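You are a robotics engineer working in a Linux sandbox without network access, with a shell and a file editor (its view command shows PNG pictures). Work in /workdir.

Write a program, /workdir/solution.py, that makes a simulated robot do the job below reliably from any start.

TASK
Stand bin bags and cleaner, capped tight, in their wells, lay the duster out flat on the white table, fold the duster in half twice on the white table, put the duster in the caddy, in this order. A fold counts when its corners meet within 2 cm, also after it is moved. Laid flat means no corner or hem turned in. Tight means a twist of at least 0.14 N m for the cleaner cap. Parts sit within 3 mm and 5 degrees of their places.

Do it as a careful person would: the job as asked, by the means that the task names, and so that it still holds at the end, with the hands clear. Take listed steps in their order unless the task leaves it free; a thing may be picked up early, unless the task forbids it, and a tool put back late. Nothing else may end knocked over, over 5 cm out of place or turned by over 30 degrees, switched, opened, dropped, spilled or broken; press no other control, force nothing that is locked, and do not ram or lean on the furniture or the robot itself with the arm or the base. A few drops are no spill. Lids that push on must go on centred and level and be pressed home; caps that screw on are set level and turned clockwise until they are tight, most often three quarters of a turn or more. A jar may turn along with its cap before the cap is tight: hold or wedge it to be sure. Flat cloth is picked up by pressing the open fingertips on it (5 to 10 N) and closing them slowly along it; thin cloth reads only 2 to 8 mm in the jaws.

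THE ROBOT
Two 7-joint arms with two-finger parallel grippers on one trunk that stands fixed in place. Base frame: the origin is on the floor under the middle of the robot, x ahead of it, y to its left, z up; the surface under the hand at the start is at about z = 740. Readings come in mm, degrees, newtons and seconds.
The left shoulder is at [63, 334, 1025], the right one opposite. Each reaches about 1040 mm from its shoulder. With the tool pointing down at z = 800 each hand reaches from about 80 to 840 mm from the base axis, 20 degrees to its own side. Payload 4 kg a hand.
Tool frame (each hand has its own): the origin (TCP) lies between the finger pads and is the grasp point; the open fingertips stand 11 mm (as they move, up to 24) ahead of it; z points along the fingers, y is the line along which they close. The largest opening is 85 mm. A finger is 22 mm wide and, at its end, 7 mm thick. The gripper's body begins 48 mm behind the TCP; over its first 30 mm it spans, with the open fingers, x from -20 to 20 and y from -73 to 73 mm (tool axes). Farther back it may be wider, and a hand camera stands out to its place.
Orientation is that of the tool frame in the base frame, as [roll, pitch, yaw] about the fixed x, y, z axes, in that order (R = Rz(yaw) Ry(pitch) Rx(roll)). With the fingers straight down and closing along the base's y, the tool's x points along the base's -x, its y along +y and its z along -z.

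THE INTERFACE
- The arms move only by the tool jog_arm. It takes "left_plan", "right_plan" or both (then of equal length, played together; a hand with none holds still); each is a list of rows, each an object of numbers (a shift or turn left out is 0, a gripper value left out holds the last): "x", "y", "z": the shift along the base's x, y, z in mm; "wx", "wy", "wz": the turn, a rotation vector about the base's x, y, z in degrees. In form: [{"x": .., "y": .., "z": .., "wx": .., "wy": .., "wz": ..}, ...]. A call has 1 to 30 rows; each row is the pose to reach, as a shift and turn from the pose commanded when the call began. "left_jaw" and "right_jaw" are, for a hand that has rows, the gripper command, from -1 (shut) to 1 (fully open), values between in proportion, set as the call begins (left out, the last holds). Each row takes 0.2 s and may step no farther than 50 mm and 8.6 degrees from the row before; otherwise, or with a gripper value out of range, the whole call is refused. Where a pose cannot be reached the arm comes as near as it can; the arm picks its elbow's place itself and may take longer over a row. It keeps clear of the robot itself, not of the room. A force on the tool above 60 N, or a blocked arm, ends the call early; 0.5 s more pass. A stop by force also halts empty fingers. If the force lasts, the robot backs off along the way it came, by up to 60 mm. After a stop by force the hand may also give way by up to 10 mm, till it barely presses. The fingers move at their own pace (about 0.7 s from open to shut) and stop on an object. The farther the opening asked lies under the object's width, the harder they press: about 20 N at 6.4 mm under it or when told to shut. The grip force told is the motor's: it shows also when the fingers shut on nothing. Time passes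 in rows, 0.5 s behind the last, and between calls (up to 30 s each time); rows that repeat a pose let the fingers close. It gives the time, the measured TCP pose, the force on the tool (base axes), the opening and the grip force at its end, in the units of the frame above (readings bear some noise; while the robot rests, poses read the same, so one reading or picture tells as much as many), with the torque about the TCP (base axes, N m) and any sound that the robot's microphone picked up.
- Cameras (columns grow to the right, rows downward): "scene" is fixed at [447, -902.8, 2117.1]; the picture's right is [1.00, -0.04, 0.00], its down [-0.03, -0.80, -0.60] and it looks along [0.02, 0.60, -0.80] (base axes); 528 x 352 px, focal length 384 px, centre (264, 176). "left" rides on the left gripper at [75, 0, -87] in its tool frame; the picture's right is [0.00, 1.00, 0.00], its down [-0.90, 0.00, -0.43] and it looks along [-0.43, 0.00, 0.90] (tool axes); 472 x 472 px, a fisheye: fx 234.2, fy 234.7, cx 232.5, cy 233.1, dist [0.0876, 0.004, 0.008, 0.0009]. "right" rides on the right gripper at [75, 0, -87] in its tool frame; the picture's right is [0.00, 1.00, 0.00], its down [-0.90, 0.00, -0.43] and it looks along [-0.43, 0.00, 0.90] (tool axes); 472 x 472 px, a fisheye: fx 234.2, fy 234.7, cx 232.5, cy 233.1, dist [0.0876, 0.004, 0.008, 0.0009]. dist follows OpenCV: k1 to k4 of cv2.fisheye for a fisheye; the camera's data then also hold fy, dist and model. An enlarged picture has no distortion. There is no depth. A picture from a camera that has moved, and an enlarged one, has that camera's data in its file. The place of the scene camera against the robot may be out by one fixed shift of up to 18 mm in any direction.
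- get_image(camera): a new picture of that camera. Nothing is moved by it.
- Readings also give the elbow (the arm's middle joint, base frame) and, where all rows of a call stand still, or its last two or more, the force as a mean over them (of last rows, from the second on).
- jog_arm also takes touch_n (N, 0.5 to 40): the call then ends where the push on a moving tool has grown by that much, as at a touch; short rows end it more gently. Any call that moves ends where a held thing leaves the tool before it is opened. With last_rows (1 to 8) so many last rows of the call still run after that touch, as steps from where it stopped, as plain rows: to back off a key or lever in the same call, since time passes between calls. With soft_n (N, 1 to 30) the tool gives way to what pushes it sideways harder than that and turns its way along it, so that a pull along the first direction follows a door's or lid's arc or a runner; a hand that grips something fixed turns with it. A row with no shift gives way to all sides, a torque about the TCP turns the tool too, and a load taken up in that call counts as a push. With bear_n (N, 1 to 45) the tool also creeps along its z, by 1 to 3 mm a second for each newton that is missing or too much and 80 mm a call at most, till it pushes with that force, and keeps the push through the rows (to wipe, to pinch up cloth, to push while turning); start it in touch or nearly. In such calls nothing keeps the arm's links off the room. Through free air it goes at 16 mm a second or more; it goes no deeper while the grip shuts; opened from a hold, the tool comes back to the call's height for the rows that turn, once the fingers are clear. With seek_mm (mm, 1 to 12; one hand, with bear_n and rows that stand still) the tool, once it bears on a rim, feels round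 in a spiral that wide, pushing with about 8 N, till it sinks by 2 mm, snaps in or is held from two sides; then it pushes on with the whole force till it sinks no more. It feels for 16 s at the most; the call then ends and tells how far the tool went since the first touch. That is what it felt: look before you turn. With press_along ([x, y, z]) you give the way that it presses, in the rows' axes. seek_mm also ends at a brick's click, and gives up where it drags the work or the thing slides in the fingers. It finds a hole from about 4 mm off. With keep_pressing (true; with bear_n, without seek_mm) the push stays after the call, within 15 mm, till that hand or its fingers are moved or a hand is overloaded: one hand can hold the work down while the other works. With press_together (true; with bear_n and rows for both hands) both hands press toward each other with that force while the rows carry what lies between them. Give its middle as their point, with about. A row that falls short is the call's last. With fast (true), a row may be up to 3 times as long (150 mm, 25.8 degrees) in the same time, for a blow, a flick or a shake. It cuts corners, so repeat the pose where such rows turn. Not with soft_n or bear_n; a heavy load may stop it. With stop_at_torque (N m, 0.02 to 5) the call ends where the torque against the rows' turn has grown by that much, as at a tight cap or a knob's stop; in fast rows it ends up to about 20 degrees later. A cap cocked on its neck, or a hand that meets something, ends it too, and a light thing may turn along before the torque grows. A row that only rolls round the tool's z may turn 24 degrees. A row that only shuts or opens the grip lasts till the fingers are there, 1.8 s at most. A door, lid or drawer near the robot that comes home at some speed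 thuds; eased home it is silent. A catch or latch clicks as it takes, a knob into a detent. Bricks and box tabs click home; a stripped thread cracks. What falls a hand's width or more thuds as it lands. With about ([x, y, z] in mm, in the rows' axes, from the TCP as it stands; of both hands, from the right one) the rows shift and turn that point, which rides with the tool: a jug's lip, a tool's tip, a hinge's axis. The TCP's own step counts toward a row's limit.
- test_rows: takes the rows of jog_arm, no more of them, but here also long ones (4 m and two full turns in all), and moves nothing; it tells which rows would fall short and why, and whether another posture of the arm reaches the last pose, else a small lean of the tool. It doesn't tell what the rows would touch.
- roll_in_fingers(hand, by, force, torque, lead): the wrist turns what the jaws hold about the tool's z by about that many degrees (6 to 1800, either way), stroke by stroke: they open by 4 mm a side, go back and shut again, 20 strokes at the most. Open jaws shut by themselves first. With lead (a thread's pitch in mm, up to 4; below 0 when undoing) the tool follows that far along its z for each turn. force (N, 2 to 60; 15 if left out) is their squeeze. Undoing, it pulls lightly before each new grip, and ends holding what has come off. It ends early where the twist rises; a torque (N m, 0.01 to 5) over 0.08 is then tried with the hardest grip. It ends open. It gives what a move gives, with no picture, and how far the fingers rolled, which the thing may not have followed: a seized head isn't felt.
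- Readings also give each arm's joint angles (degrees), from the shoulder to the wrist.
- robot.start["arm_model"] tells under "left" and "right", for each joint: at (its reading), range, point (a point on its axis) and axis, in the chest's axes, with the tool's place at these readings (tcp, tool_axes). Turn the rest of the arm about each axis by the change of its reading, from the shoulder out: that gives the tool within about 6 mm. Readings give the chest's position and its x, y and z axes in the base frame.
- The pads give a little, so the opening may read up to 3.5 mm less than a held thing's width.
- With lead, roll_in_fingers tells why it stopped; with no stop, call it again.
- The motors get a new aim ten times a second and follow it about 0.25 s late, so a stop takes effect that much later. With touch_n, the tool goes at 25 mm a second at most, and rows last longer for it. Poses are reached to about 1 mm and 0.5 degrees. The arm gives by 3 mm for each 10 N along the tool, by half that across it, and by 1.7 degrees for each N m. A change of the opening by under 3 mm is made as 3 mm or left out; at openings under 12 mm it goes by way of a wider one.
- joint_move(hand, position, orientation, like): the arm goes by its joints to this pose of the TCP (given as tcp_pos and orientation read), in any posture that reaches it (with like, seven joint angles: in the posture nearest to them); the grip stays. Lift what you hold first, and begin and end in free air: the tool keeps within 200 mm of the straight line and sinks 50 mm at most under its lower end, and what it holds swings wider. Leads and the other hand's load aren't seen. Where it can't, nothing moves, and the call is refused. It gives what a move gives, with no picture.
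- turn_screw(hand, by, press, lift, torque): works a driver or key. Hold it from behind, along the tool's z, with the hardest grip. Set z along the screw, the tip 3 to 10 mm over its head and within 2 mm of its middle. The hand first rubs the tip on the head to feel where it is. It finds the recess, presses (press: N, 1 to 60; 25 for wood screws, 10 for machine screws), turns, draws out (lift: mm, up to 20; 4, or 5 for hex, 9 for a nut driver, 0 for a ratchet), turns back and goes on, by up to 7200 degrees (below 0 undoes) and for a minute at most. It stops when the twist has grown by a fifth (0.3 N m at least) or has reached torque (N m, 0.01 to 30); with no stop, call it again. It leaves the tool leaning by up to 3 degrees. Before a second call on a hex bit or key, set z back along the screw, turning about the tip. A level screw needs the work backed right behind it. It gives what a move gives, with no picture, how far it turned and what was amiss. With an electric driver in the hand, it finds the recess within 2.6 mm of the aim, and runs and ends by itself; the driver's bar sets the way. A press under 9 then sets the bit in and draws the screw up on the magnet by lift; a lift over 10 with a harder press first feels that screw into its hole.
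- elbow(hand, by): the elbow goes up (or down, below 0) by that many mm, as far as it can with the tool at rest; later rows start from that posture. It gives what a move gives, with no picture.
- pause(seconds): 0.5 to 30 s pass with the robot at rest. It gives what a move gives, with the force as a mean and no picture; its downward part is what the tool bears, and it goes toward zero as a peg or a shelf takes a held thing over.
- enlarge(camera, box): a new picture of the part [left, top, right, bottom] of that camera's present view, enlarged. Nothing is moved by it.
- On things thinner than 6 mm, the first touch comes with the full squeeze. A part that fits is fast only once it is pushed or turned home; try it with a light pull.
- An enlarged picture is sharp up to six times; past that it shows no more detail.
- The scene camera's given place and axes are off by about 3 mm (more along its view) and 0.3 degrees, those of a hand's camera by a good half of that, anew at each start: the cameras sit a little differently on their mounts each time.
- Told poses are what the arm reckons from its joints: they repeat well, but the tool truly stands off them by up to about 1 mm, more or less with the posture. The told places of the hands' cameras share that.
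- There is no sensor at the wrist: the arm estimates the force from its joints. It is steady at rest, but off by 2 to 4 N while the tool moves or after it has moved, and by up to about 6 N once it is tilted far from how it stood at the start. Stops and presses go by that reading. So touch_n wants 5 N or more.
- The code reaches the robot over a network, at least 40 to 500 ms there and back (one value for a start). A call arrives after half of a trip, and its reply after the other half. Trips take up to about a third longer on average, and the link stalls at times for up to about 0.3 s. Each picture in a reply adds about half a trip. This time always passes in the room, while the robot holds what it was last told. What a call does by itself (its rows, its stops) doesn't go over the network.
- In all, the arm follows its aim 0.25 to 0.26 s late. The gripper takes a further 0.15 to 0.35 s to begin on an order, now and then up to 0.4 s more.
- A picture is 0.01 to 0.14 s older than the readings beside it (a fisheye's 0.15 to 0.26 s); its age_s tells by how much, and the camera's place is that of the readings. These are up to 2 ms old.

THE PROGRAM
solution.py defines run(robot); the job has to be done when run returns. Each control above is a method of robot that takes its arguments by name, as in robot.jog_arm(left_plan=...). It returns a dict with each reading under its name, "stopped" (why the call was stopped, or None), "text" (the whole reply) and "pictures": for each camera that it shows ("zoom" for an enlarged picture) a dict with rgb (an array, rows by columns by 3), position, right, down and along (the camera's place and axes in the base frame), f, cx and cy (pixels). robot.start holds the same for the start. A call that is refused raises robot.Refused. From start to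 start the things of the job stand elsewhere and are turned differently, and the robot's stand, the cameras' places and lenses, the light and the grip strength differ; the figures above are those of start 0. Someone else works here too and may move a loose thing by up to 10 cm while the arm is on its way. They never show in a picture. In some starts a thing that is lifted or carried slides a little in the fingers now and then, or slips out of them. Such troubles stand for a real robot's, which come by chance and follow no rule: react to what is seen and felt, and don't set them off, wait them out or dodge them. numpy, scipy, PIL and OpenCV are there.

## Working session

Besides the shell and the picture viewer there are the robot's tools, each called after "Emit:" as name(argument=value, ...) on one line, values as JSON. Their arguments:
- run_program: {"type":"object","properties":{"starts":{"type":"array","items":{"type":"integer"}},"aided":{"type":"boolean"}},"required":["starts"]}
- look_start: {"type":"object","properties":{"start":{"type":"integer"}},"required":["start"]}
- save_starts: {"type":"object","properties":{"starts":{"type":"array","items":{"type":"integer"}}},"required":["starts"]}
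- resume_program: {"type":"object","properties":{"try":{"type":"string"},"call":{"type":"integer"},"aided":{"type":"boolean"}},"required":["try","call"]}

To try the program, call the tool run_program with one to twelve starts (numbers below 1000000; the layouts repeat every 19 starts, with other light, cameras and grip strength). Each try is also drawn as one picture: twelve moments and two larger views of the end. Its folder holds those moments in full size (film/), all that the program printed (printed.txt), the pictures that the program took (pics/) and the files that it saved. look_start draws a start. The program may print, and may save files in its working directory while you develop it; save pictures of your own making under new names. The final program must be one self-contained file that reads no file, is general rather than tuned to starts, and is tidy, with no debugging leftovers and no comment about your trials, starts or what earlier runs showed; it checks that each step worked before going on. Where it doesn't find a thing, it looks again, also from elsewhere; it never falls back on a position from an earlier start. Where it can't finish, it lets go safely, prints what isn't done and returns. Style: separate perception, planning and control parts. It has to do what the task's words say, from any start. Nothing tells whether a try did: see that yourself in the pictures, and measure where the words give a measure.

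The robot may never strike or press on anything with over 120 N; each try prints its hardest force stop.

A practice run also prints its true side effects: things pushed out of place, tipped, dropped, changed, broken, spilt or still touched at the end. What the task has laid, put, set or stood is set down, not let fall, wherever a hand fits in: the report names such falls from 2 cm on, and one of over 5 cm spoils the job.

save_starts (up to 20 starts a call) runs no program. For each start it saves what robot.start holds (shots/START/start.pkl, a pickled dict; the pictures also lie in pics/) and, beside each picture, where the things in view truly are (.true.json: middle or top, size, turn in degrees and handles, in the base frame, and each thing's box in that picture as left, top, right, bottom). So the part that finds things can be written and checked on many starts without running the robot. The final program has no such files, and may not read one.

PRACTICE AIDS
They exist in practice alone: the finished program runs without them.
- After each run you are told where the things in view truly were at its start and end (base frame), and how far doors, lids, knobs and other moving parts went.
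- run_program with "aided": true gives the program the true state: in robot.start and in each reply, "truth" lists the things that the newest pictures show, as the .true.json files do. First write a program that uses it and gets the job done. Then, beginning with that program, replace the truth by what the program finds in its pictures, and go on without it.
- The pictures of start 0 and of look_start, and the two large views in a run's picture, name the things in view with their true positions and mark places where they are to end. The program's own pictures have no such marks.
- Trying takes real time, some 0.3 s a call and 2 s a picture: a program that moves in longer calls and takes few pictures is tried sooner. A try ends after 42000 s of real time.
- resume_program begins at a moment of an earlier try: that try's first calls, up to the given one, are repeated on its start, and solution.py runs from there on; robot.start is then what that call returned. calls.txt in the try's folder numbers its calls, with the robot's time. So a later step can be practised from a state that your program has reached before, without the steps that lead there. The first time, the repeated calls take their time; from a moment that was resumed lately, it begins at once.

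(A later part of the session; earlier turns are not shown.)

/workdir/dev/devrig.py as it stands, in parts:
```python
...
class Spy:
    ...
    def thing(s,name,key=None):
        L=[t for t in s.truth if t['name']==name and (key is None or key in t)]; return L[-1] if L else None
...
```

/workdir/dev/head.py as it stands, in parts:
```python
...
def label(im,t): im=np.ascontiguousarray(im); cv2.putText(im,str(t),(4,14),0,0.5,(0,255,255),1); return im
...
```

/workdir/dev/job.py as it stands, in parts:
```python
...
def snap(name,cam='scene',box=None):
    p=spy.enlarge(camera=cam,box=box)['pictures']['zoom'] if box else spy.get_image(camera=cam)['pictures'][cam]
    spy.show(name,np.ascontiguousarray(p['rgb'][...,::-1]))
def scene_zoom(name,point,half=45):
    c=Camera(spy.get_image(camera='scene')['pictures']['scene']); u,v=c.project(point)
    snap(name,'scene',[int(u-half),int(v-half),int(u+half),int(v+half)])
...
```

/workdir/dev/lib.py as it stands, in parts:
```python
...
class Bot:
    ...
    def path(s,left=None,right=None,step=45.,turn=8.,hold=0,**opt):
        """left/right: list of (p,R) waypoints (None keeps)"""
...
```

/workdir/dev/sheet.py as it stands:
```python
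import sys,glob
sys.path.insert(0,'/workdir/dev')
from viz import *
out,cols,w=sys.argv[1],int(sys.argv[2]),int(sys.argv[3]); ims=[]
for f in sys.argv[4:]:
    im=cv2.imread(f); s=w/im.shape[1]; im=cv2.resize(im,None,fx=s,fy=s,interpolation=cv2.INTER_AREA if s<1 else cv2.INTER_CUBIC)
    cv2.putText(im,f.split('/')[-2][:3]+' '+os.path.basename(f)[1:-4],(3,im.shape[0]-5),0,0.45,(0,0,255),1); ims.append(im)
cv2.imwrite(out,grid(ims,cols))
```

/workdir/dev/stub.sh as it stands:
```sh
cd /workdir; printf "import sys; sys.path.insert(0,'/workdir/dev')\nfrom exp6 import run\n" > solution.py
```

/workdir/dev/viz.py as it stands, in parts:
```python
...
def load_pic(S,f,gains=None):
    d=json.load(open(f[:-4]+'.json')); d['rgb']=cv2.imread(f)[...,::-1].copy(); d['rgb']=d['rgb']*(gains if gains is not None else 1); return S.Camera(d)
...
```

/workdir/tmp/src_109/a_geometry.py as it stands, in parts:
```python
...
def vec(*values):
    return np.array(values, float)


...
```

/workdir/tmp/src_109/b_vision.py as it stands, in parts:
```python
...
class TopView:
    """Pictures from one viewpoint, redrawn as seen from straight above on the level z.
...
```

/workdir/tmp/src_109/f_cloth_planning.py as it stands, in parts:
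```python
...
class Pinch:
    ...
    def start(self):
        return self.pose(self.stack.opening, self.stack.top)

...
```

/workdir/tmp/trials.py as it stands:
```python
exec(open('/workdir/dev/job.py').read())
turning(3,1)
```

```bash
cd /workdir; cat dev/exp6.py; cat dev/common.py | head -120; cat dev/head.py | head -40
```

```text
from devrig import *
S=load_src(); globals().update({k:v for k,v in S.__dict__.items() if not k.startswith('__')})
TRIALS=open('/workdir/tmp/trials.py').read()
def camd(c):
    return dict(rgb=np.clip(c.rgb,0,255).astype(np.uint8),position=c.position,right=c.axes[0],down=c.axes[1],along=c.axes[2],f=c.focal[0],fy=c.focal[1],cx=c.centre[0],cy=c.centre[1],dist=c.dist,model='fisheye' if c.dist is not None else 'pin')
def order(C):
    m=C[:,:2].mean(0); a=[wrap(heading(c[:2]-m)) for c in C]
    return [int(np.argmin([abs(wrap(x-t)) for x in a])) for t in (135,-135,-45,45)]  # near-left, near-right, far-right, far-left
def run(robot):
    spy=Spy(robot); S.print=spy.say
    def truth():
        d=spy.thing('duster'); return np.array(d['own_corners']) if d else np.zeros((4,3))
    def spread(C): return round(max(norm(a[:2]-b[:2]) for a in C for b in C))
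    init=S.ClothView.__init__
    def spied(self,cameras,centre,half,z,step):
        init(self,cameras,centre,half,z,step); self.args=(cameras,centre,half,z,step)
    S.ClothView.__init__=spied
    def save(name,v,corners=True):
        c,*r=v.args; spy.keep(name,([camd(x) for x in c],*r))
        im=draw(v,v.corners if corners else (),truth() if spy.thing('duster') else (),gain=1.2); cv2.putText(im,f'{spy.no} c{spy.n} {name}',(4,14),0,0.5,(0,255,255),1); spy.show(name,im)
    def trace(cls,name,show=None):
        f=getattr(cls,name)
        def g(self,*a,**k):
            try: r=f(self,*a,**k)
            except S.Trouble as e:
                spy.say(name,'RAISED',e); raise
            spy.say(name,show(a,r) if show else spy.duster()); return r
        setattr(cls,name,g)
    try:
        exec(TRIALS,{**globals(),**locals()})
    except Exception: spy.say(traceback.format_exc())
rig=Rig(spy)
def looked(a,v):
    save('look',v); return f'area {v.area/DUSTER_SIDE**2:.2f} runs {[round(run_length(r)) for r in v.hem_runs()]} corners {len(v.corners)}'
trace(ClothHands,'look',looked)
trace(ClothHands,'pinch',lambda a,r:{h:(p.pin.round().tolist(),round(heading(p.inward)),round(p.yaw),p.stack.layers,rig.opening(h)) for h,p in a[0].items()})
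trace(ClothHands,'carry'); trace(ClothHands,'release')
trace(Folding,'_spread',lambda a,r:f'span {a[0].span:.0f} side {a[0].side} turn {a[0].turn:.0f}'); trace(Folding,'_trail')
def snap(name,cam='scene',box=None):
    p=spy.enlarge(camera=cam,box=box)['pictures']['zoom'] if box else spy.get_image(camera=cam)['pictures'][cam]
    spy.show(name,np.ascontiguousarray(p['rgb'][...,::-1]))
def scene_zoom(name,point,half=45):
    c=Camera(spy.get_image(camera='scene')['pictures']['scene']); u,v=c.project(point)
    snap(name,'scene',[int(u-half),int(v-half),int(u+half),int(v+half)])
def ridge_pair(ends,inward,stack,tilt=0):
    P={}
    for h in HANDS:
        out=unit(ends[h]-ends[other(h)]); y=heading(out)+180; e=easy_yaw(h,ends[h])
        P[h]=Pinch(h,ends[h],inward,e+wrap(y-e),stack,-tilt*np.sign(out@left_of(inward)),True)
    return P
def drape(P,trail,mid,stops):
    c=np.mean([p.pin for p in P.values()],axis=0)
    W={h:[tips_pose(h,at_height(p.pin+(mid-c)*k+trail*a,TABLE_Z+z),p.yaw,left_of(p.inward)*p.tilt+trail*l) for k,a,z,l in stops] for h,p in P.items()}
    spy.say('leans',{h:[w.lean.round().tolist() for w in W[h]] for h in W}); return W
def slip_off(opening=30):
    rig.stay(HANDS,2,opening=opening); spy.say('opened',spy.duster())
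    rig.insist({h:rig.pose(h).backed(45) for h in HANDS},step=12); spy.say('backed',spy.duster())
    rig.insist({h:rig.pose(h).shifted(z=80) for h in HANDS})
def iron(P,trail,low,opening=30,first=10,last=22,force=6):
    T={h:rig.pose(h).backed(-24).point for h in P}
    rig.stay(HANDS,2,opening=opening)
    rig.insist({h:rig.pose(h).shifted(*(-trail*22),26) for h in HANDS},step=12); spy.say('backed',spy.duster())
    Q=lambda h,a,z: tips_pose(h,at_height(T[h][:2]-trail*a,TABLE_Z+z),P[h].yaw,left_of(P[h].inward)*P[h].tilt)
    rig.insist({h:[rig.pose(h).shifted(z=30),Q(h,first,low+50)] for h in HANDS},opening=0)
    rig.move({h:[Q(h,first,low+26),Q(h,(first+2*last)/3,low+10),Q(h,last,low)] for h in HANDS},step=8); spy.say('down',spy.duster())
    rig.bear(HANDS,force); spy.say('pressed',[rig.point(h)[2]-24-TABLE_Z for h in HANDS],spy.duster()); snap('pressed','left')
    rig.insist({h:[rig.pose(h).shifted(z=20),rig.pose(h).shifted(z=80)] for h in HANDS},step=[10,40]); spy.say('ironed',spy.duster())
def drape2(P,mid,stops,turn):
    """stops: (share of shift and turn, x ahead of mid, z, lean)"""
    c=np.mean([p.pin for p in P.values()],axis=0); W={}
    for h,p in P.items():
        W[h]=[]
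        for k,a,z,l in stops:
            R=turn_matrix([0,0,turn*k])[:2,:2]; out=unit(R@(p.pin-c))
            pose=tips_pose(h,at_height(c+(mid-c)*k+R@(p.pin-c)+vec(a,0),TABLE_Z+z),p.yaw+turn*k,-out*abs(p.tilt))
            ax=turn_matrix([0,-l,0])@pose.axes
            tips=pose.backed(-24).point
            W[h].append(Pose.from_axes(tips-24*ax[:,2],ax,pose.yaw))
    spy.say('leans',{h:[(w.lean.round().tolist(),round(strain(h,w))) for w in W[h]] for h in W}); return W
def quiet_drape(P,trail,mid,stops):
    c=np.mean([p.pin for p in P.values()],axis=0)
    return {h:[tips_pose(h,at_height(p.pin+(mid-c)*k+trail*a,TABLE_Z+z),p.yaw,left_of(p.inward)*p.tilt+trail*l) for k,a,z,l in stops] for h,p in P.items()}
def stackup(trail):
    """corners sorted by height: (along trail, across, z) from the mean"""
    C=truth(); C=C[np.argsort(C[:,2])]; m=C.mean(0)
    return [(round((c-m)[:2]@trail),round((c-m)[:2]@left_of(trail)),round(c[2]-740)) for c in C],spread(C)
def variant(options):
    """each run takes the next option"""
    import fcntl
    with open('/workdir/tmp/counter','r+') as f:
        fcntl.flock(f,fcntl.LOCK_EX); n=int(f.read() or 0); f.seek(0); f.write(str(n+1)); f.truncate()
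    o=options[n%len(options)]; spy.say('VARIANT',o); return o
def layers(ids,ax=(0,1)):
    """offsets (x,y) of the corners ids from the first one, heights, spread"""
    C=truth()[ids]; return ' '.join(f'({c[0]-C[0,0]:.0f},{c[1]-C[0,1]:.0f},z{c[2]-740:.0f})' for c in C)+f' spread {spread(C)} top {spy.thing("duster")["top_z"]-740:.0f} c1 {C[0,:2].round()}'
def strip_ids():
    """bottom-left, top-left, top-right, bottom-right of a strip whose first fold was a ridge fold (start 1)"""
    return
def side_look(name,point,hand='left',yaw=270,dist=150,half=60):
    pose=Pose(at_height(point,TABLE_Z+90)-vec(*direction(yaw+180),0)*dist,yaw,direction(yaw+180)*35)
    rig.travel(hand,pose,900,opening=85,hold=1); c=rig.close_up(hand,at_height(point,TABLE_Z+10),half)
    if c: spy.show(name,np.ascontiguousarray(np.clip(c.rgb,0,255).astype(np.uint8)[...,::-1]))
def stack_views(name,corner,floor=TABLE_Z):
    """pictures of the open corner from -x, from the diagonal, from +y and from above"""
    cams=[]; t=at_height(corner,floor+10)
    hands.rest('right')
    for az,yaw,el,h in ((175,270,36,150),(135,225,40,170),(90,180,40,170),(135,225,80,230)):
        cam=at_height(t[:2]+direction(az)*h/math.tan(math.radians(el)),t[2]+h)
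        pose=Pose(t,yaw,-direction(az)*(15 if el<60 else 0)); pose=replace(pose,point=cam-pose.axes@CAMERA_ON_TOOL)
        rig.travel('left',pose,880,opening=85,hold=2); c=rig.close_up('left',t,48)
        if c: cams.append(c)
    spy.keep(name,[camd(c) for c in cams])
    ims=[]
    for c in cams:
        im=np.ascontiguousarray(np.clip(c.rgb*1.2,0,255).astype(np.uint8)[...,::-1])
        for p in c.project(truth()): cv2.circle(im,tuple(int(a) for a in p),2,(0,0,255),-1)
        ims.append(cv2.resize(im,None,fx=330/im.shape[0],fy=330/im.shape[0]))
    spy.show(name,np.hstack(ims))
def fold_pinch(view,stack=FOURFOLD):
    outline=view.outline(); middle=(outline.min(0)+outline.max(0))/2
    fold=outline[(np.abs(outline[:,0]-middle[0])<40)&(outline[:,1]<middle[1])]
    slope,y=np.polyfit(fold[:,0]-middle[0],fold[:,1],1)
    return Pinch.on_edge('right',vec(middle[0],y),unit(vec(-slope,1)),stack=stack)
def tidy(lean,end_lean=15,drag=60,lift=65,stack=FOURFOLD,drop=8):
    v=hands.look(z=TABLE_Z+14,distance=300); p=fold_pinch(v,stack)
    hands.hover({'right':p}); hands.pinch({'right':p},force=8); spy.say('  pinched',layers(ids))
    yaw=p.yaw+wrap(90-heading(p.inward)); T=vec(0,1)
    way=[tips_pose('right',at_height(p.pin+T*a,TABLE_Z+z),yaw,T*l) for a,z,l in ((10,lift,0),(-drag*0.3,lift,lean),(-drag*0.7,45,lean),(-drag,26,lean),(-drag-10,20,end_lean))]
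    hands.carry({'right':way[:4]},step=[20,20,15,15]); spy.say('  dragged',layers(ids))
    hands.carry({'right':way[4:]},step=15); spy.say('  laid',layers(ids))
    hands.centre=p.pin+T*(20-drag)
    hands.release({'right':-T},replace(FOURFOLD,drop=drop),60,force=7); spy.say('TIDY',lean,layers(ids))
def feed(pin,way,opening,delta,force=5,drop=-3,hand='left',layers_=4):
    st=Stack(layers_,opening-8,drop,opening-delta)
    p=Pinch(hand,pin,way,yaw_closing_along(hand,pin,way),st)
    hands.hover({hand:p}); rig.move({hand:p.start.shifted(z=10)},step=20); rig.bear([hand],force); spy.say('  pressed',layers(ids),rig.point(hand),rig.force(hand))
    for k in (0.5,1):
        w=opening-delta*k; hands._slide({hand:p},w,w,force); spy.say('  slid',layers(ids),rig.opening(hand))
    snap('fed',hand)
    rig.move({hand:rig.pose(hand).shifted(z=20)},step=8); rig.insist({hand:rig.pose(hand).shifted(z=60)},step=20); rig.stay([hand],5)
    spy.say('FED',layers(ids))
def arch(p,goal,shares,lean=10,height=85):
    start=at_height(p.pin,p.stack.top); W=[]
    for s in shares:
        g=s/2+(1-math.cos(math.pi*s))/4
        W.append(tips_pose(p.hand,start+(goal-start)*g+vec(0,0,height*math.sin(math.pi*s)),p.yaw,p.inward*lean+left_of(p.inward)*p.tilt))
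    return W
def flip1(c,skew=12,stack=SINGLE,inset=22,lean=10,over=0,rel=None):
    """far corners onto near ones; c = near-right, far-right, far-left, near-left"""
    left=unit(c[3]+c[2]-c[0]-c[1]); back=left_of(left)
    ends={'left':c[2]-left*inset+back*stack.bite,'right':c[1]+left*inset+back*stack.bite}
import glob,pickle,cv2,sys,re,json,time
sys.path.insert(0,'/workdir/dev')
from viz import *
S=load_src(); globals().update({k:v for k,v in S.__dict__.items() if not k.startswith('__')})
def kept(run,name):
    f=sorted(glob.glob(f'/workdir/runs/{run}/k*_{name}.pkl'))[-1]; return pickle.load(open(f,'rb'))
def label(im,t): im=np.ascontiguousarray(im); cv2.putText(im,str(t),(4,14),0,0.5,(0,255,255),1); return im
def bgr(c): return np.clip(c.rgb[...,::-1],0,255).astype(np.uint8).copy()
def tr(T,name,key='centre'):
    return np.array([t for t in T if t['name']==name and key in t][-1][key])
```

```bash
cd /workdir; P=runs/109_start310/pics; python3 dev/sheet.py tmp/s.png 5 300 $P/090_zoom.png $P/091_zoom.png $P/103_zoom.png $P/106_zoom.png $P/121_zoom.png $P/122_zoom.png $P/146_zoom.png $P/149_zoom.png $P/151_zoom.png $P/153_zoom.png $P/169_zoom.png $P/181_zoom.png $P/182_zoom.png $P/211_zoom.png $P/212_zoom.png
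```

```text
(no output)
```

View /workdir/tmp/s.png

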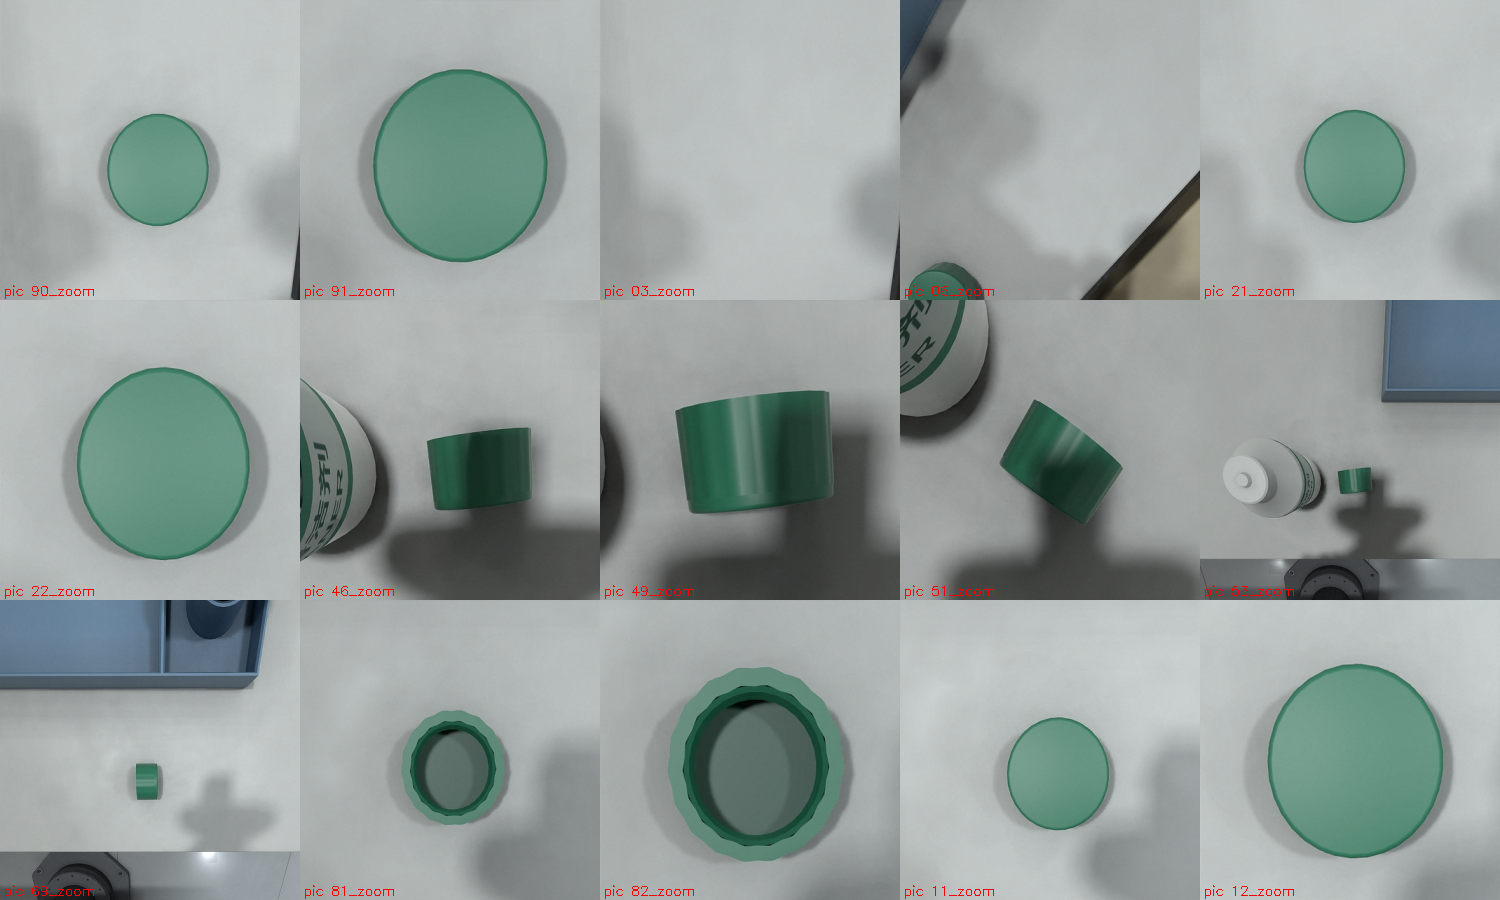

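```bash
cd /workdir; cat dev/devrig.py; cat > tmp/trials.py <<'E'
exec(open('/workdir/dev/job.py').read())
print(robot.start['text'][:900])
scene_zoom('now',vec(*robot.start['right_tcp_pos'][:2],830),45)
E
sh dev/stub.sh
```

```text
"""development only: logging wrapper"""
import os,re,time,pickle,sys,traceback,json
sys.path.insert(0,'/workdir/dev')
from viz import *
class Spy:
    def __init__(s,robot):
        s._r=robot; s.start=robot.start; s.Refused=robot.Refused; s.n=0; s.t0=time.time(); s.truth=robot.start.get('truth',[]); s.f=open('log.txt','w'); s.t=robot.start.get('t',0)
        s.no=int(re.search(r'start(\d+)',os.getcwd()).group(1)); s.pics=[]
    def say(s,*a):
        print(f'[{s.n} t={s.t:.0f} r={time.time()-s.t0:.0f}]',*a,file=s.f,flush=True)
    def thing(s,name,key=None):
        L=[t for t in s.truth if t['name']==name and (key is None or key in t)]; return L[-1] if L else None
    def duster(s):
        d=s.thing('duster'); return (str([[int(a) for a in c] for c in d['own_corners']]).replace(' ','')+f" open={d['lies_open']} top={d['top_z']:.0f}") if d else ''
    def __getattr__(s,name):
        def call(**k):
            s.n+=1
            try: r=getattr(s._r,name)(**k)
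            except s.Refused as e:
                s.say('REFUSED',name,e); raise
            if r.get('truth'):
                new=r['truth']; names={t['name'] for t in new}; s.truth=[t for t in s.truth if t['name'] not in names]+new
            if 't' in r:
                s.t=r['t']; hs=[h for h in ('left','right') if h+'_plan' in k or k.get('hand')==h] or ['left','right']
                o=f"{name} "+' '.join(f'{a}={round(v,2) if isinstance(v,float) else v}' for a,v in k.items() if not a.endswith('_plan') and a not in('position','orientation','like'))
                for h in hs: o+=f" |{h[0]} n={len(k.get(h+'_plan',[]))} p={r[h+'_tcp_pos']} f={r[h+'_wrist_force']} tz={r[h+'_ft_torque'][2]} o={r[h+'_opening']} g={r[h+'_grip_force']} j={[round(a) for a in r[h+'_joint angles']]}".replace(', ',',')
                extra=[l for l in r['text'].split('\n') if not l.startswith(('left_','right_','t:','chest','left joints','right joints'))]
                if extra: o+=' !! '+' | '.join(extra)
                print(f'    c{s.n} t={s.t:.1f}',o,'#',s.duster(),file=s.f,flush=True)
            for c,p in r.get('pictures',{}).items():
                s.pics.append((s.n,k.get('camera'),[float(a) for a in p['position']],float(p['f']),float(p['cx']),s.truth))
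            return r
        return call
    def keep(s,name,obj):
        pickle.dump(dict(obj=obj,truth=s.truth,call=s.n),open(f'k{s.n:03d}_{name}.pkl','wb'))
    def show(s,name,im): cv2.imwrite(f'v{s.n:03d}_{name}.png',im)
```

Emit:
resume_program(try="109_start310", call=129, aided=true)

```text
start 310: the program ran to its end; ended at 211 s after 2 calls; force stops 1, the hardest at 102 N; side effects: cleaner is still touched; picture: runs/110_start310/film.png
truly, at the start (base frame, mm): cleaner bottle middle [465.0, -279.0, 810.0], turned -141.0 degrees; bin bag roll middle [503.0, -60.0, 800.0], turned 11.0 degrees; cleaner cap middle [614.0, -504.0, 750.0], turned 117.0 degrees; duster middle [602.0, 275.0, 761.0], its own corners [[485.0, 328.0, 746.0], [567.0, 188.0, 746.0], [575.0, 216.0, 805.0], [674.0, 410.0, 745.0]], 32% lying open; white table top [690.0, 40.0, 740.0], turned -90.0 degrees; caddy top [670.0, -230.0, 744.0], turned -90.0 degrees; caddy middle [670.0, -270.0, 762.0], turned -90.0 degrees
truly, at the end (base frame, mm): cleaner bottle middle [490.0, -26.0, 810.0], turned -140.0 degrees; bin bag roll middle [615.0, -382.0, 804.0], turned -114.0 degrees; cleaner cap middle [491.0, -95.0, 757.0], turned -84.0 degrees; duster middle [602.0, 275.0, 761.0], its own corners [[485.0, 328.0, 746.0], [567.0, 188.0, 746.0], [575.0, 216.0, 805.0], [674.0, 410.0, 745.0]], 32% lying open; white table top [690.0, 40.0, 740.0], turned -90.0 degrees; caddy top [670.0, -230.0, 744.0], turned -90.0 degrees; caddy middle [670.0, -270.0, 762.0], turned -90.0 degrees
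t: 210.4
left_tcp_pos: [400.1, 538.8, 1050.9]
left_orientation: [180.0, -0.1, 19.8]
left_wrist_force: [-1.4, 1.6, -0.5]
left_ft_torque: [-0.19, -0.03, 0.02]
left_opening: 85.1
left_grip_force: 0.0
left_joint angles: [-34.6, 13.0, -3.7, 90.8, 0.8, 76.2, 11.1]
left_elbow: [134.0, 388.0, 1435.0]
right_tcp_pos: [491.6, -95.3, 853.9]
right_orientation: [-179.9, 0.0, 6.0]
right_wrist_force: [-0.5, 0.7, 1.3]
right_ft_torque: [-0.09, -0.08, 0.09]
right_opening: 58.4
right_grip_force: 0.1
right_joint angles: [24.5, 36.6, -6.0, 93.3, 4.5, 50.4, -26.2]
right_elbow: [290.1, -231.0, 1363.2]
right joints allow a turn about the tool's z of: [200.0, -250.0]
chest position: [-0.1, -0.1, 1024.7]
chest axes: [[1.0, 0.0, 0.0], [0.0, 1.0, 0.0], [0.0, 0.0, 1.0]]
stops so far: 1, the hardest at 102 N
stopped in row 7 (right hand): the force on the tool passed its limit at 102 N (the readings are from after the
```

```bash
cd /workdir; cat > tmp/trials.py <<'E'
exec(open('/workdir/dev/job.py').read())
print('\n'.join(l for l in robot.start['text'].split('\n') if not l.startswith(('left','chest'))))
for i in range(8):
    snap('now','scene',[190,170,310,300]); print(spy.thing('cleaner bottle'))
    if i>2: spy.pause(seconds=0.5)
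E
```

```text
(no output)
```

Emit:
resume_program(try="109_start309", call=64, aided=true)

```text
start 309: the program ran to its end; ended at 109 s after 13 calls; force stops 0; side effects: cleaner on the floor; picture: runs/111_start309/film.png
truly, at the start (base frame, mm): cleaner bottle middle [438.0, -538.0, 810.0], turned -85.0 degrees; bin bag roll middle [459.0, -315.0, 800.0], turned -133.0 degrees; cleaner cap middle [410.0, -117.0, 750.0], turned -6.0 degrees; duster middle [590.0, 292.0, 761.0], its own corners [[483.0, 233.0, 760.0], [598.0, 205.0, 748.0], [610.0, 256.0, 786.0], [594.0, 445.0, 743.0]], 31% lying open; white table top [640.0, -60.0, 740.0], turned -90.0 degrees; caddy top [620.0, -330.0, 744.0], turned -90.0 degrees; caddy middle [620.0, -370.0, 762.0], turned -90.0 degrees
truly, at the end (base frame, mm): cleaner bottle middle [-961.0, -921.0, 25.0], turned -151.0 degrees; bin bag roll middle [565.0, -481.0, 804.0], turned 137.0 degrees; cleaner cap middle [410.0, -117.0, 750.0], turned -6.0 degrees; duster middle [590.0, 292.0, 761.0], its own corners [[483.0, 233.0, 760.0], [598.0, 205.0, 748.0], [610.0, 256.0, 786.0], [594.0, 445.0, 743.0]], 31% lying open; white table top [640.0, -60.0, 740.0], turned -90.0 degrees; caddy top [620.0, -330.0, 744.0], turned -90.0 degrees; caddy middle [620.0, -370.0, 762.0], turned -90.0 degrees
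t: 102.9
right_tcp_pos: [473.0, -416.1, 906.2]
right_orientation: [179.7, 0.3, -30.0]
right_wrist_force: [-2.0, -1.1, 0.3]
right_ft_torque: [0.01, -0.44, -0.05]
right_opening: 2.4
right_grip_force: 2.0
right_joint angles: [-15.0, 24.7, -4.5, 102.9, 2.6, 52.9, -20.7]
right_elbow: [228.1, -381.0, 1407.0]
right joints allow a turn about the tool's z of: [220.0, -260.0]
stopped in row 7 (right hand): the held thing left the tool; the commanded pose is now the measured one
{'name': 'cleaner bottle', 'centre': [483.0, -430.0, 809.0], 'size': [50.0, 50.0, 140.0], 'yaw': -87.0, 'tilt': 40, 'foot_top_z': [733.0, 884.0]}
{'name': 'cleaner bottle', 'centre': [490.0, -410.0, 789.0], 'size': [50.0, 50.0, 140.0], 'yaw': -62.0, 'tilt': 71, 'foot_top_z': [735.0, 842.0]}
{'name': 'cleaner bottle', 'centre': [464.0, -393.0, 765.0], 'size': [50.0, 50.0, 140.0], 'yaw': 166.0, 'tilt': 90, 'foot_top_z': [740.0, 791.0]}
{'name': 'cleaner bottle', 'centre': [440.0, -389.0, 765.0], 'size': [50.0, 50.0, 140.0], 'yaw': 170.0, 'tilt': 90, 'foot_top_z': [730.0, 800.0]}
{'name': 'cleaner bottle', 'centre': [-19.0, -350.0, 25.0], 'size': [50.0, 50.0, 140.0], 'yaw': -147.0, 'tilt': 90, 'foot_top_z': [-8.0, 59.0]}
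{'name': 'cleaner bottle', 'centre': [-385.0, -582.0, 25.0], 'size': [50.0, 50.0, 140.0], 'yaw': 32.0, 'tilt': 90, 'foot_top_z': [-8.0, 57.0]}
{'name': 'cleaner bottle', 'centre': [-666.0, -751.0, 25.0], 'size': [50.0, 50.0, 140.0], 'yaw': -150.0, 'tilt': 90, 'foot_top_z': [-5.0, 55.0]}
{'name': 'cleaner bottle', 'centre': [-859.0, -863.0, 25.0], 'size': [50.0, 50.0, 140.0], 'yaw': -150.0, 'tilt': 90, 'foot_top_z': [-6.0, 56.0]}
```

```bash
cd /workdir; cat > tmp/slips.py <<'E'
import re,glob
n=0
for f in sorted(glob.glob('runs/0[7-9]*/log.txt')+glob.glob('runs/10*/log.txt')):
    L=open(f).read().split('\n')
    if any('DROP' in l for l in L): continue
    if not any('RIGID' in l or 'Done: find' in l for l in L): continue
    n+=1
    for i,l in enumerate(L):
        m=re.search(r'Trouble: the (bin bag roll|cleaner.*?|capped.*?) (is not between|has slid)',l)
        if m:
            prev=[x for x in L[max(0,i-5):i] if x.startswith('    c')]
            c=[x for x in prev if 'left the tool' in x] or prev[-1:]
            p=re.search(r'n=(\d+) p=(\[.*?\])',c[0]); row=re.search(r'row (\d+)',c[0])
            nxt=next((x for x in L[i+1:] if 'Done' in x or 'Stopped' in x or 'RIGID' in x),'')
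            print(f[5:18],m.group(1),m.group(2),p.group(2),'row',row and row.group(1),'/',p.group(1),l.split()[0],'->',nxt[:60])
print(n)
E
python3 tmp/slips.py; grep -n "RIM_Z =\|FLOOR_Z\b.*=\|^ROLL\|^BOTTLE\|^CAP\|CADDY_SIZE =\|WELL_PLACES =" -A1 src/b_vision.py
```

```text
084_start38/l capped cleaner is not between [456.5,14.4,955.6] row 5 / 22 [168 -> [204 t=377 r=316] RIGID Table(low=array([ 352., -510.]), hig
084_start54/l capped cleaner is not between [511.7,-107.5,955.1] row 5 / 21 [164 -> [200 t=350 r=305] RIGID Table(low=array([ 398., -612.]), hig
086_start47/l bin bag roll is not between [465.6,-148.3,903.6] row 5 / 20 [40 -> [200 t=373 r=317] RIGID Table(low=array([ 298., -658.]), hig
086_start48/l cleaner bottle is not between [308.6,-383.6,907.2] row 6 / 18 [63 -> [201 t=343 r=313] RIGID Table(low=array([ 200., -662.]), hig
091_start1121 capped cleaner is not between [499.9,-41.5,955.6] row 8 / 22 [162 -> [238 t=419 r=353] Done: stand the cleaner in its well.
092_start1212 bin bag roll is not between [615.8,-306.1,903.2] row 19 / 19 [42 -> [82 t=136 r=120] Stopped, since the bin bag roll was not fou
093_start1301 bin bag roll is not between [515.8,-482.9,897.5] row 6 / 6 [41 -> [115 t=199 r=142] Stopped, since the bin bag roll was not fo
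096_start1322 cleaner bottle has slid [443.8,-76.5,859.7] row 4 / 7 [66 -> [238 t=388 r=363] Done: cap the cleaner tight.
096_start1322 capped cleaner is not between [570.0,-156.7,955.3] row 9 / 19 [248 -> [315 t=528 r=465] Done: stand the cleaner in its well.
096_start1325 cleaner bottle has slid [444.3,-78.7,850.9] row 4 / 5 [66 -> [204 t=338 r=326] Done: cap the cleaner tight.
096_start1325 cleaner bottle is not between [444.0,-79.6,960.1] row 4 / 4 [69 -> [204 t=338 r=326] Done: cap the cleaner tight.
096_start1325 cleaner cap is not between [432.5,-326.6,813.7] row 10 / 23 [108 -> [204 t=338 r=326] Done: cap the cleaner tight.
096_start1343 cleaner cap is not between [403.9,-175.3,907.0] row 14 / 17 [156 -> [323 t=653 r=560] Done: cap the cleaner tight.
096_start1343 capped cleaner is not between [442.2,-185.0,951.7] row 5 / 19 [333 -> [369 t=726 r=619] Done: stand the cleaner in its well.
099_start1401 cleaner cap is not between [433.4,-154.1,879.4] row 19 / 23 [82 -> [221 t=435 r=365] Done: cap the cleaner tight.
099_start1405 cleaner cap has slid [393.3,-105.1,968.1] row None / 23 [79 -> [131 t=254 r=193] Stopped, since the cleaner cap was not fou
099_start1405 cleaner cap is not between [393.3,-105.3,965.5] row 1 / 1 [82 -> [131 t=254 r=193] Stopped, since the cleaner cap was not fou
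099_start1410 bin bag roll is not between [538.1,-194.9,902.8] row 10 / 19 [38 -> [74 t=112 r=94] Done: stand the bin bags in their well.
100_start1500 cleaner bottle has slid [401.0,-31.2,863.5] row None / 12 [61 -> [207 t=385 r=355] Done: cap the cleaner tight.
100_start1500 capped cleaner is not between [434.3,-73.4,935.2] row 5 / 21 [217 -> [278 t=530 r=477] Done: stand the cleaner in its well.
106_start1596 cleaner cap is not between [445.2,-90.2,973.0] row 9 / 9 [104 -> [229 t=386 r=366] Done: cap the cleaner tight.
106_start1599 cleaner bottle is not between [317.6,-430.9,906.2] row 5 / 21 [63 -> [144 t=223 r=183] Stopped, since the fingers did not close o
106_start1609 bin bag roll is not between [519.0,-584.2,858.1] row 9 / 11 [54 -> [118 t=241 r=192] Done: stand the bin bags in their well.
106_start1612 cleaner cap is not between [475.0,-237.8,786.1] row 6 / 19 [78 -> [175 t=332 r=304] Done: cap the cleaner tight.
108_start1712 bin bag roll is not between [356.8,-411.0,925.4] row 6 / 19 [42 -> [78 t=121 r=89] Done: stand the bin bags in their well.
108_start1713 bin bag roll is not between [338.7,-173.5,903.5] row 8 / 21 [42 -> [78 t=133 r=97] Done: stand the bin bags in their well.
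108_start1713 cleaner cap is not between [313.6,-189.4,831.1] row 6 / 17 [103 -> [203 t=362 r=316] Done: cap the cleaner tight.
108_start1726 cleaner cap is not between [481.7,-207.5,830.1] row 10 / 19 [84 -> [234 t=437 r=366] Done: cap the cleaner tight.
108_start1726 cleaner cap is not between [486.9,-155.5,900.9] row 14 / 17 [108 -> [234 t=437 r=366] Done: cap the cleaner tight.
108_start1728 cleaner cap is not between [380.8,-247.8,786.4] row 11 / 23 [85 -> [201 t=354 r=324] Done: cap the cleaner tight.
125
145:CADDY_SIZE = vec(220, 300)
146-TRAY_SIDE = 214.0
147:CADDY_RIM_Z = TABLE_Z + 30
148:WELL_RIM_Z = TABLE_Z + 45
149:CADDY_FLOOR_Z = TABLE_Z + 4
150-
--
219:ROLL = Round("bin bag roll", 18.0, 120.0, (17.8,), "black", "black", (8, 30, 53, 97, 113), (66, 84))
220:BOTTLE = Round("cleaner bottle", 25.0, 140.0, (3.5, 11.5, 12.5), "", "teal", (51, 96.5), (20, 36, 112))
221:CAP = Round("cleaner cap", 17.0, 21.0, (17.0,), "teal", "teal", (4, 17))
222:CAPPED = replace(BOTTLE, name="capped cleaner", height=147.0, rims=CAP.rims, top=CAP.top)
223-SMALL_WELL = Round("small well", 23.0, 45.0, (20.8, 22.6), "blue")
--
225:WELL_PLACES = {SMALL_WELL: (-56, -112), LARGE_WELL: (52, -112)}
226-
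```

```bash
cd /workdir; sed -n 140,330p src/b_vision.py; grep -n "clearance(" src/*.py; cat dev/ed.py; cat dev/dropsum.sh
```

```text
    view = TopView([camera], near, (70, 10), TABLE_Z, 0.5)
    rise = np.abs(np.gradient(np.log(view.blur(view.rgb.mean(-1), 1) + 10), axis=1))
    return view.place((0, np.median(rise, axis=0).argmax()))[1]


CADDY_SIZE = vec(220, 300)
TRAY_SIDE = 214.0
CADDY_RIM_Z = TABLE_Z + 30
WELL_RIM_Z = TABLE_Z + 45
CADDY_FLOOR_Z = TABLE_Z + 4


@dataclass
class Caddy:
    """The caddy's middle, the way from its wells to its tray, and how large it showed against its true size."""
    middle: np.ndarray
    to_tray: np.ndarray
    scale: float

    def place(self, across, along):
        return self.middle + vec(self.to_tray[1], -self.to_tray[0]) * across + self.to_tray * along

    def _offsets(self, places, origin):
        offset = np.asarray(places)[..., :2] - origin
        return np.abs(np.stack([offset @ left_of(self.to_tray), offset @ self.to_tray], -1))

    def gap(self, places):
        """How far the places lie outside the caddy's walls."""
        return np.linalg.norm(np.maximum(self._offsets(places, self.middle) - CADDY_SIZE / 2, 0), axis=-1)

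    def room(self, places):
        """How far the places lie from the walls, outside the caddy or in its tray."""
        return np.maximum(self.gap(places), TRAY_SIDE / 2 - self._offsets(places, self.tray).max(-1))

    @property
    def tray(self):
        return self.place(0, 40)


def blue_patch(cameras, table):
    """The outline of the largest blue patch over the table, at the height of the caddy's rim."""
    view = TopView(cameras, (table.low + table.high) / 2, TABLE_SIZE / 2, CADDY_RIM_Z, 1.5)
    mask = view.morph((colour_shares(view.rgb)["blue"] > 0.5) & view.seen, cv2.MORPH_OPEN, 4)
    outline = view.outline_of(largest_patch(view.morph(mask, cv2.MORPH_CLOSE, 12)))
    return outline if len(outline) > 200 else None


def fit_caddy(outline):
    """The caddy, if the outline is that of its whole rim; the wells are taken to be to the right."""
    middle, sides, angle = cv2.minAreaRect(outline.astype(np.float32))
    size = np.sort(sides) + 1.25
    scale = size.sum() / CADDY_SIZE.sum()
    if abs(scale - 1) > 0.055 or np.abs(size / scale - CADDY_SIZE).max() > 4:
        return None
    lengthwise = direction(angle + (90 if sides[1] > sides[0] else 0))
    return Caddy(vec(*middle), lengthwise * np.sign(lengthwise[1]), float(scale))


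# ----------------------------------------------------------------------
# Round things
# ----------------------------------------------------------------------

@dataclass(frozen=True)
class Round:
    """A round thing.

    `rims` are the radii of the circles on its top, whose edge has the colour `top`, if any.
    Its side has the colour `side` at the `marked` heights and not at the `plain` ones.
    """
    name: str
    radius: float
    height: float
    rims: tuple
    top: str
    side: str = ""
    marked: tuple = ()
    plain: tuple = ()


ROLL = Round("bin bag roll", 18.0, 120.0, (17.8,), "black", "black", (8, 30, 53, 97, 113), (66, 84))
BOTTLE = Round("cleaner bottle", 25.0, 140.0, (3.5, 11.5, 12.5), "", "teal", (51, 96.5), (20, 36, 112))
CAP = Round("cleaner cap", 17.0, 21.0, (17.0,), "teal", "teal", (4, 17))
CAPPED = replace(BOTTLE, name="capped cleaner", height=147.0, rims=CAP.rims, top=CAP.top)
SMALL_WELL = Round("small well", 23.0, 45.0, (20.8, 22.6), "blue")
LARGE_WELL = Round("large well", 30.0, 45.0, (25.8, 28.0, 29.9), "blue")
WELL_PLACES = {SMALL_WELL: (-56, -112), LARGE_WELL: (52, -112)}


class SideView:
    """One picture's colours, for asking where on the table a round thing shows."""

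    def __init__(self, camera, table):
        self.camera, self.table = camera, table.with_neighbour
        self.shares = colour_shares(camera.rgb)

    def _sample(self, colour, points, against_table):
        pixels = self.camera.project(points)
        share = ndimage.map_coordinates(self.shares[colour], np.moveaxis(pixels[..., ::-1], -1, 0), order=1)
        if colour == "black" and against_table:
            share *= self.table.holds(self.camera.slide(points, TABLE_Z), 3)
        return share

    def match(self, thing, feet, axis):
        """From 0 to 1, how like the thing the picture is where it would run from `feet` along `axis`.

        In the caddy its side mirrors the blue, so its top alone counts too, though for less.
        """
        front = self.camera.position - feet
        front -= np.outer(front @ axis, axis)
        front /= np.linalg.norm(front, axis=1, keepdims=True) + 1e-9
        side = np.cross(axis, front)

        def share(height, offsets, against_table=True):
            return np.mean([self._sample(thing.side, feet + axis * height + front * ahead + side * aside,
                                         against_table) for ahead, aside in offsets], axis=0)

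        def facing(height):
            return share(height, [direction(angle) * thing.radius for angle in (-50, -17, 17, 50)],
                         against_table=height * axis[2] < 20)

        beside = [(0, -thing.radius - 7), (0, thing.radius + 7)]
        marks = [facing(height) - 0.7 * share(height, beside) for height in thing.marked]
        plain = np.mean([facing(height) for height in thing.plain or (-6, thing.height + 6)], axis=0)
        top_alone = 0
        if thing.top and axis[2]:
            top = share(thing.height, product((-10, 0, 10), repeat=2))
            behind = share(thing.height, [(-thing.radius - 7, 0)])
            top_alone = top - behind - share(thing.height, beside)
            if thing is CAP:
                marks, plain = marks + [top], behind + share(0, [(thing.radius + 7, 0)])
        return np.maximum((np.min(marks, axis=0) + np.mean(marks, axis=0)) / 2 - 0.6 * plain, 0.45 * top_alone)


def level_axes(angles):
    return [np.append(direction(angle), 0) for angle in angles]


def likely_places(views, thing, low, high, axes=((0, 0, 1),), step=3.0):
    """(match, middle, axis) of the places between two corners that look most like the thing."""
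    grid = np.mgrid[low[0]:high[0]:step, low[1]:high[1]:step].reshape(2, -1).T
    found = []
    for axis in np.asarray(axes, float):
        height = thing.height / 2 if axis[2] else thing.radius
        middles = np.column_stack([grid, np.full(len(grid), TABLE_Z + height)])
        matches = np.array([view.match(thing, middles - axis * thing.height / 2, axis) for view in views])
        match = (np.sort(matches, axis=0)[-2:].mean(0)).clip(0)
        for _ in range(3):
            best = match.argmax()
            found.append((float(match[best]), middles[best], axis))
            match[np.linalg.norm(grid - grid[best], axis=1) < 30] = 0
    return sorted(found, key=lambda place: -place[0])


def circles(middle, radii):
    return middle + np.array([direction(angle) for angle in range(0, 360, 10)]) * radii[:, None, None]


def find_rims(camera, thing, near, reach):
    """The middle of the thing's top within `reach` of `near`, and from 0 to 1 how clearly it shows."""
    outer = max(thing.rims) + 2
    view = TopView([camera], near, reach + outer, near[2], 0.25)
    slope_x, slope_y = np.gradient(np.log(view.blur(view.rgb[..., 0], 0.3) + 10))
    slope = (slope_x + 1j * slope_y) * view.seen
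    edges = slope ** 2 / (np.abs(slope) ** 2 + 0.007 ** 2)
    half = int(outer / view.step)
    x, y = np.mgrid[-half:half + 1, -half:half + 1] * view.step
    within = np.linalg.norm(view.places[..., :2] - near[:2], axis=-1) <= reach

    def scores(scale):
        rings = sum(np.exp(-0.5 * ((np.hypot(x, y) - radius * scale) / 0.25) ** 2) for radius in thing.rims)
        return within * signal.fftconvolve(edges, rings / rings.sum() * np.exp(-2j * np.arctan2(y, x)), "same").real

    score = max(map(scores, np.linspace(0.965, 1.035, 7)), key=np.max)
    peak = np.unravel_index(score.argmax(), score.shape)
    if score[peak] <= 0:
        return near, 0.0
    labels, _ = ndimage.label(score > 0.85 * score[peak])
    middle = view.place(ndimage.center_of_mass(score * (labels == labels[peak])))
    rims = circles(middle, np.append(max(thing.rims) - vec(0.4, 0.9, 1.4), min(thing.rims) - 0.4))
    shares = {colour: view.sample(share, rims).mean(1).max() for colour, share in colour_shares(view.rgb).items()}
    fits = shares[thing.top] > 0.4 if thing.top else shares["blue"] + shares["teal"] < 0.4
    return at_height(middle, near[2]), float(score[peak] * fits)


def shows_hollow(camera, top):
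    """Whether the cap, seen from straight above, shows the ring of its inner wall instead of a plain top."""
    view = TopView([camera], top, CAP.radius, top[2], 0.25)
    light = view.sample(view.blur(view.rgb.mean(-1), 0.4), circles(top[:2], np.arange(8, 15.1, 0.5)))
    return np.percentile(light.min(0) / light.max(0), 75) < 0.72
src/e_planning.py:147:def clearance(pose, opening, standing, caddy):
src/e_planning.py:160:    return max(poses, key=lambda pose: min(clearance(pose, opening, standing, caddy), 25)
src/e_planning.py:198:        return min(min(clearance(pose, 70, standing, caddy), 20) - strain("right", pose) / 4 for pose in poses)
src/f_cloth_planning.py:62:                and clearance(self.start, self.stack.opening, {}, caddy) > 4
src/h_things.py:344:        pose = max(poses, key=lambda pose: min(clearance(pose, width + 24, scene.standing, scene.caddy), 10))
def sub(p,*pairs):
    p='/workdir/src/'+p; s=open(p).read()
    for a,b in zip(pairs[::2],pairs[1::2]):
        assert s.count(a)==1,(p,a,s.count(a)); s=s.replace(a,b)
    open(p,'w').write(s)
cd /workdir; for d in runs/$1_start*; do echo "== $d"; sed 's/ # .*//' $d/log.txt | grep "^\[\|seek_mm\|held thing\|Error\|File" | grep -v "Done: [fcl]\|RIGID\|Done: st" | sed 's/array//g; s/np.float64//g; s/Round(name=\([^,]*\),[^:]*:/\1:/g; s/ f=.*!!/ !!/' | cut -c1-170; done
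python3 mont.py tmp/m.png 4 380 $(ls runs/$1_start*/v*_drop.png)
```

```bash
cd /workdir; cat > tmp/tops.py <<'E'
import sys,glob,os,re
sys.path.insert(0,'dev')
from head import *
run,a,b=sys.argv[1],int(sys.argv[2]),int(sys.argv[3])
F=sorted([f for f in glob.glob(f'runs/{run}/pics/*.png') if re.search('left|right',f)],key=lambda f:int(os.path.basename(f).split('_')[0]))
print(len(F))
ims=[]
for f in F[a:b]:
    c=load_pic(S,f); v=TopView([c],vec(float(sys.argv[4]),float(sys.argv[5])),vec(200,250),744,2.6)
    ims.append(label(np.clip(v.rgb[::-1,::-1,::-1]*1.2,0,255).astype(np.uint8),os.path.basename(f)[:6]))
while len(ims)%8: ims.append(ims[0]*0)
cv2.imwrite('tmp/s.png',np.vstack([np.hstack(ims[i:i+8]) for i in range(0,len(ims),8)]))
E
python3 tmp/tops.py 109_start308 60 124 570 100
```

```text
131
```

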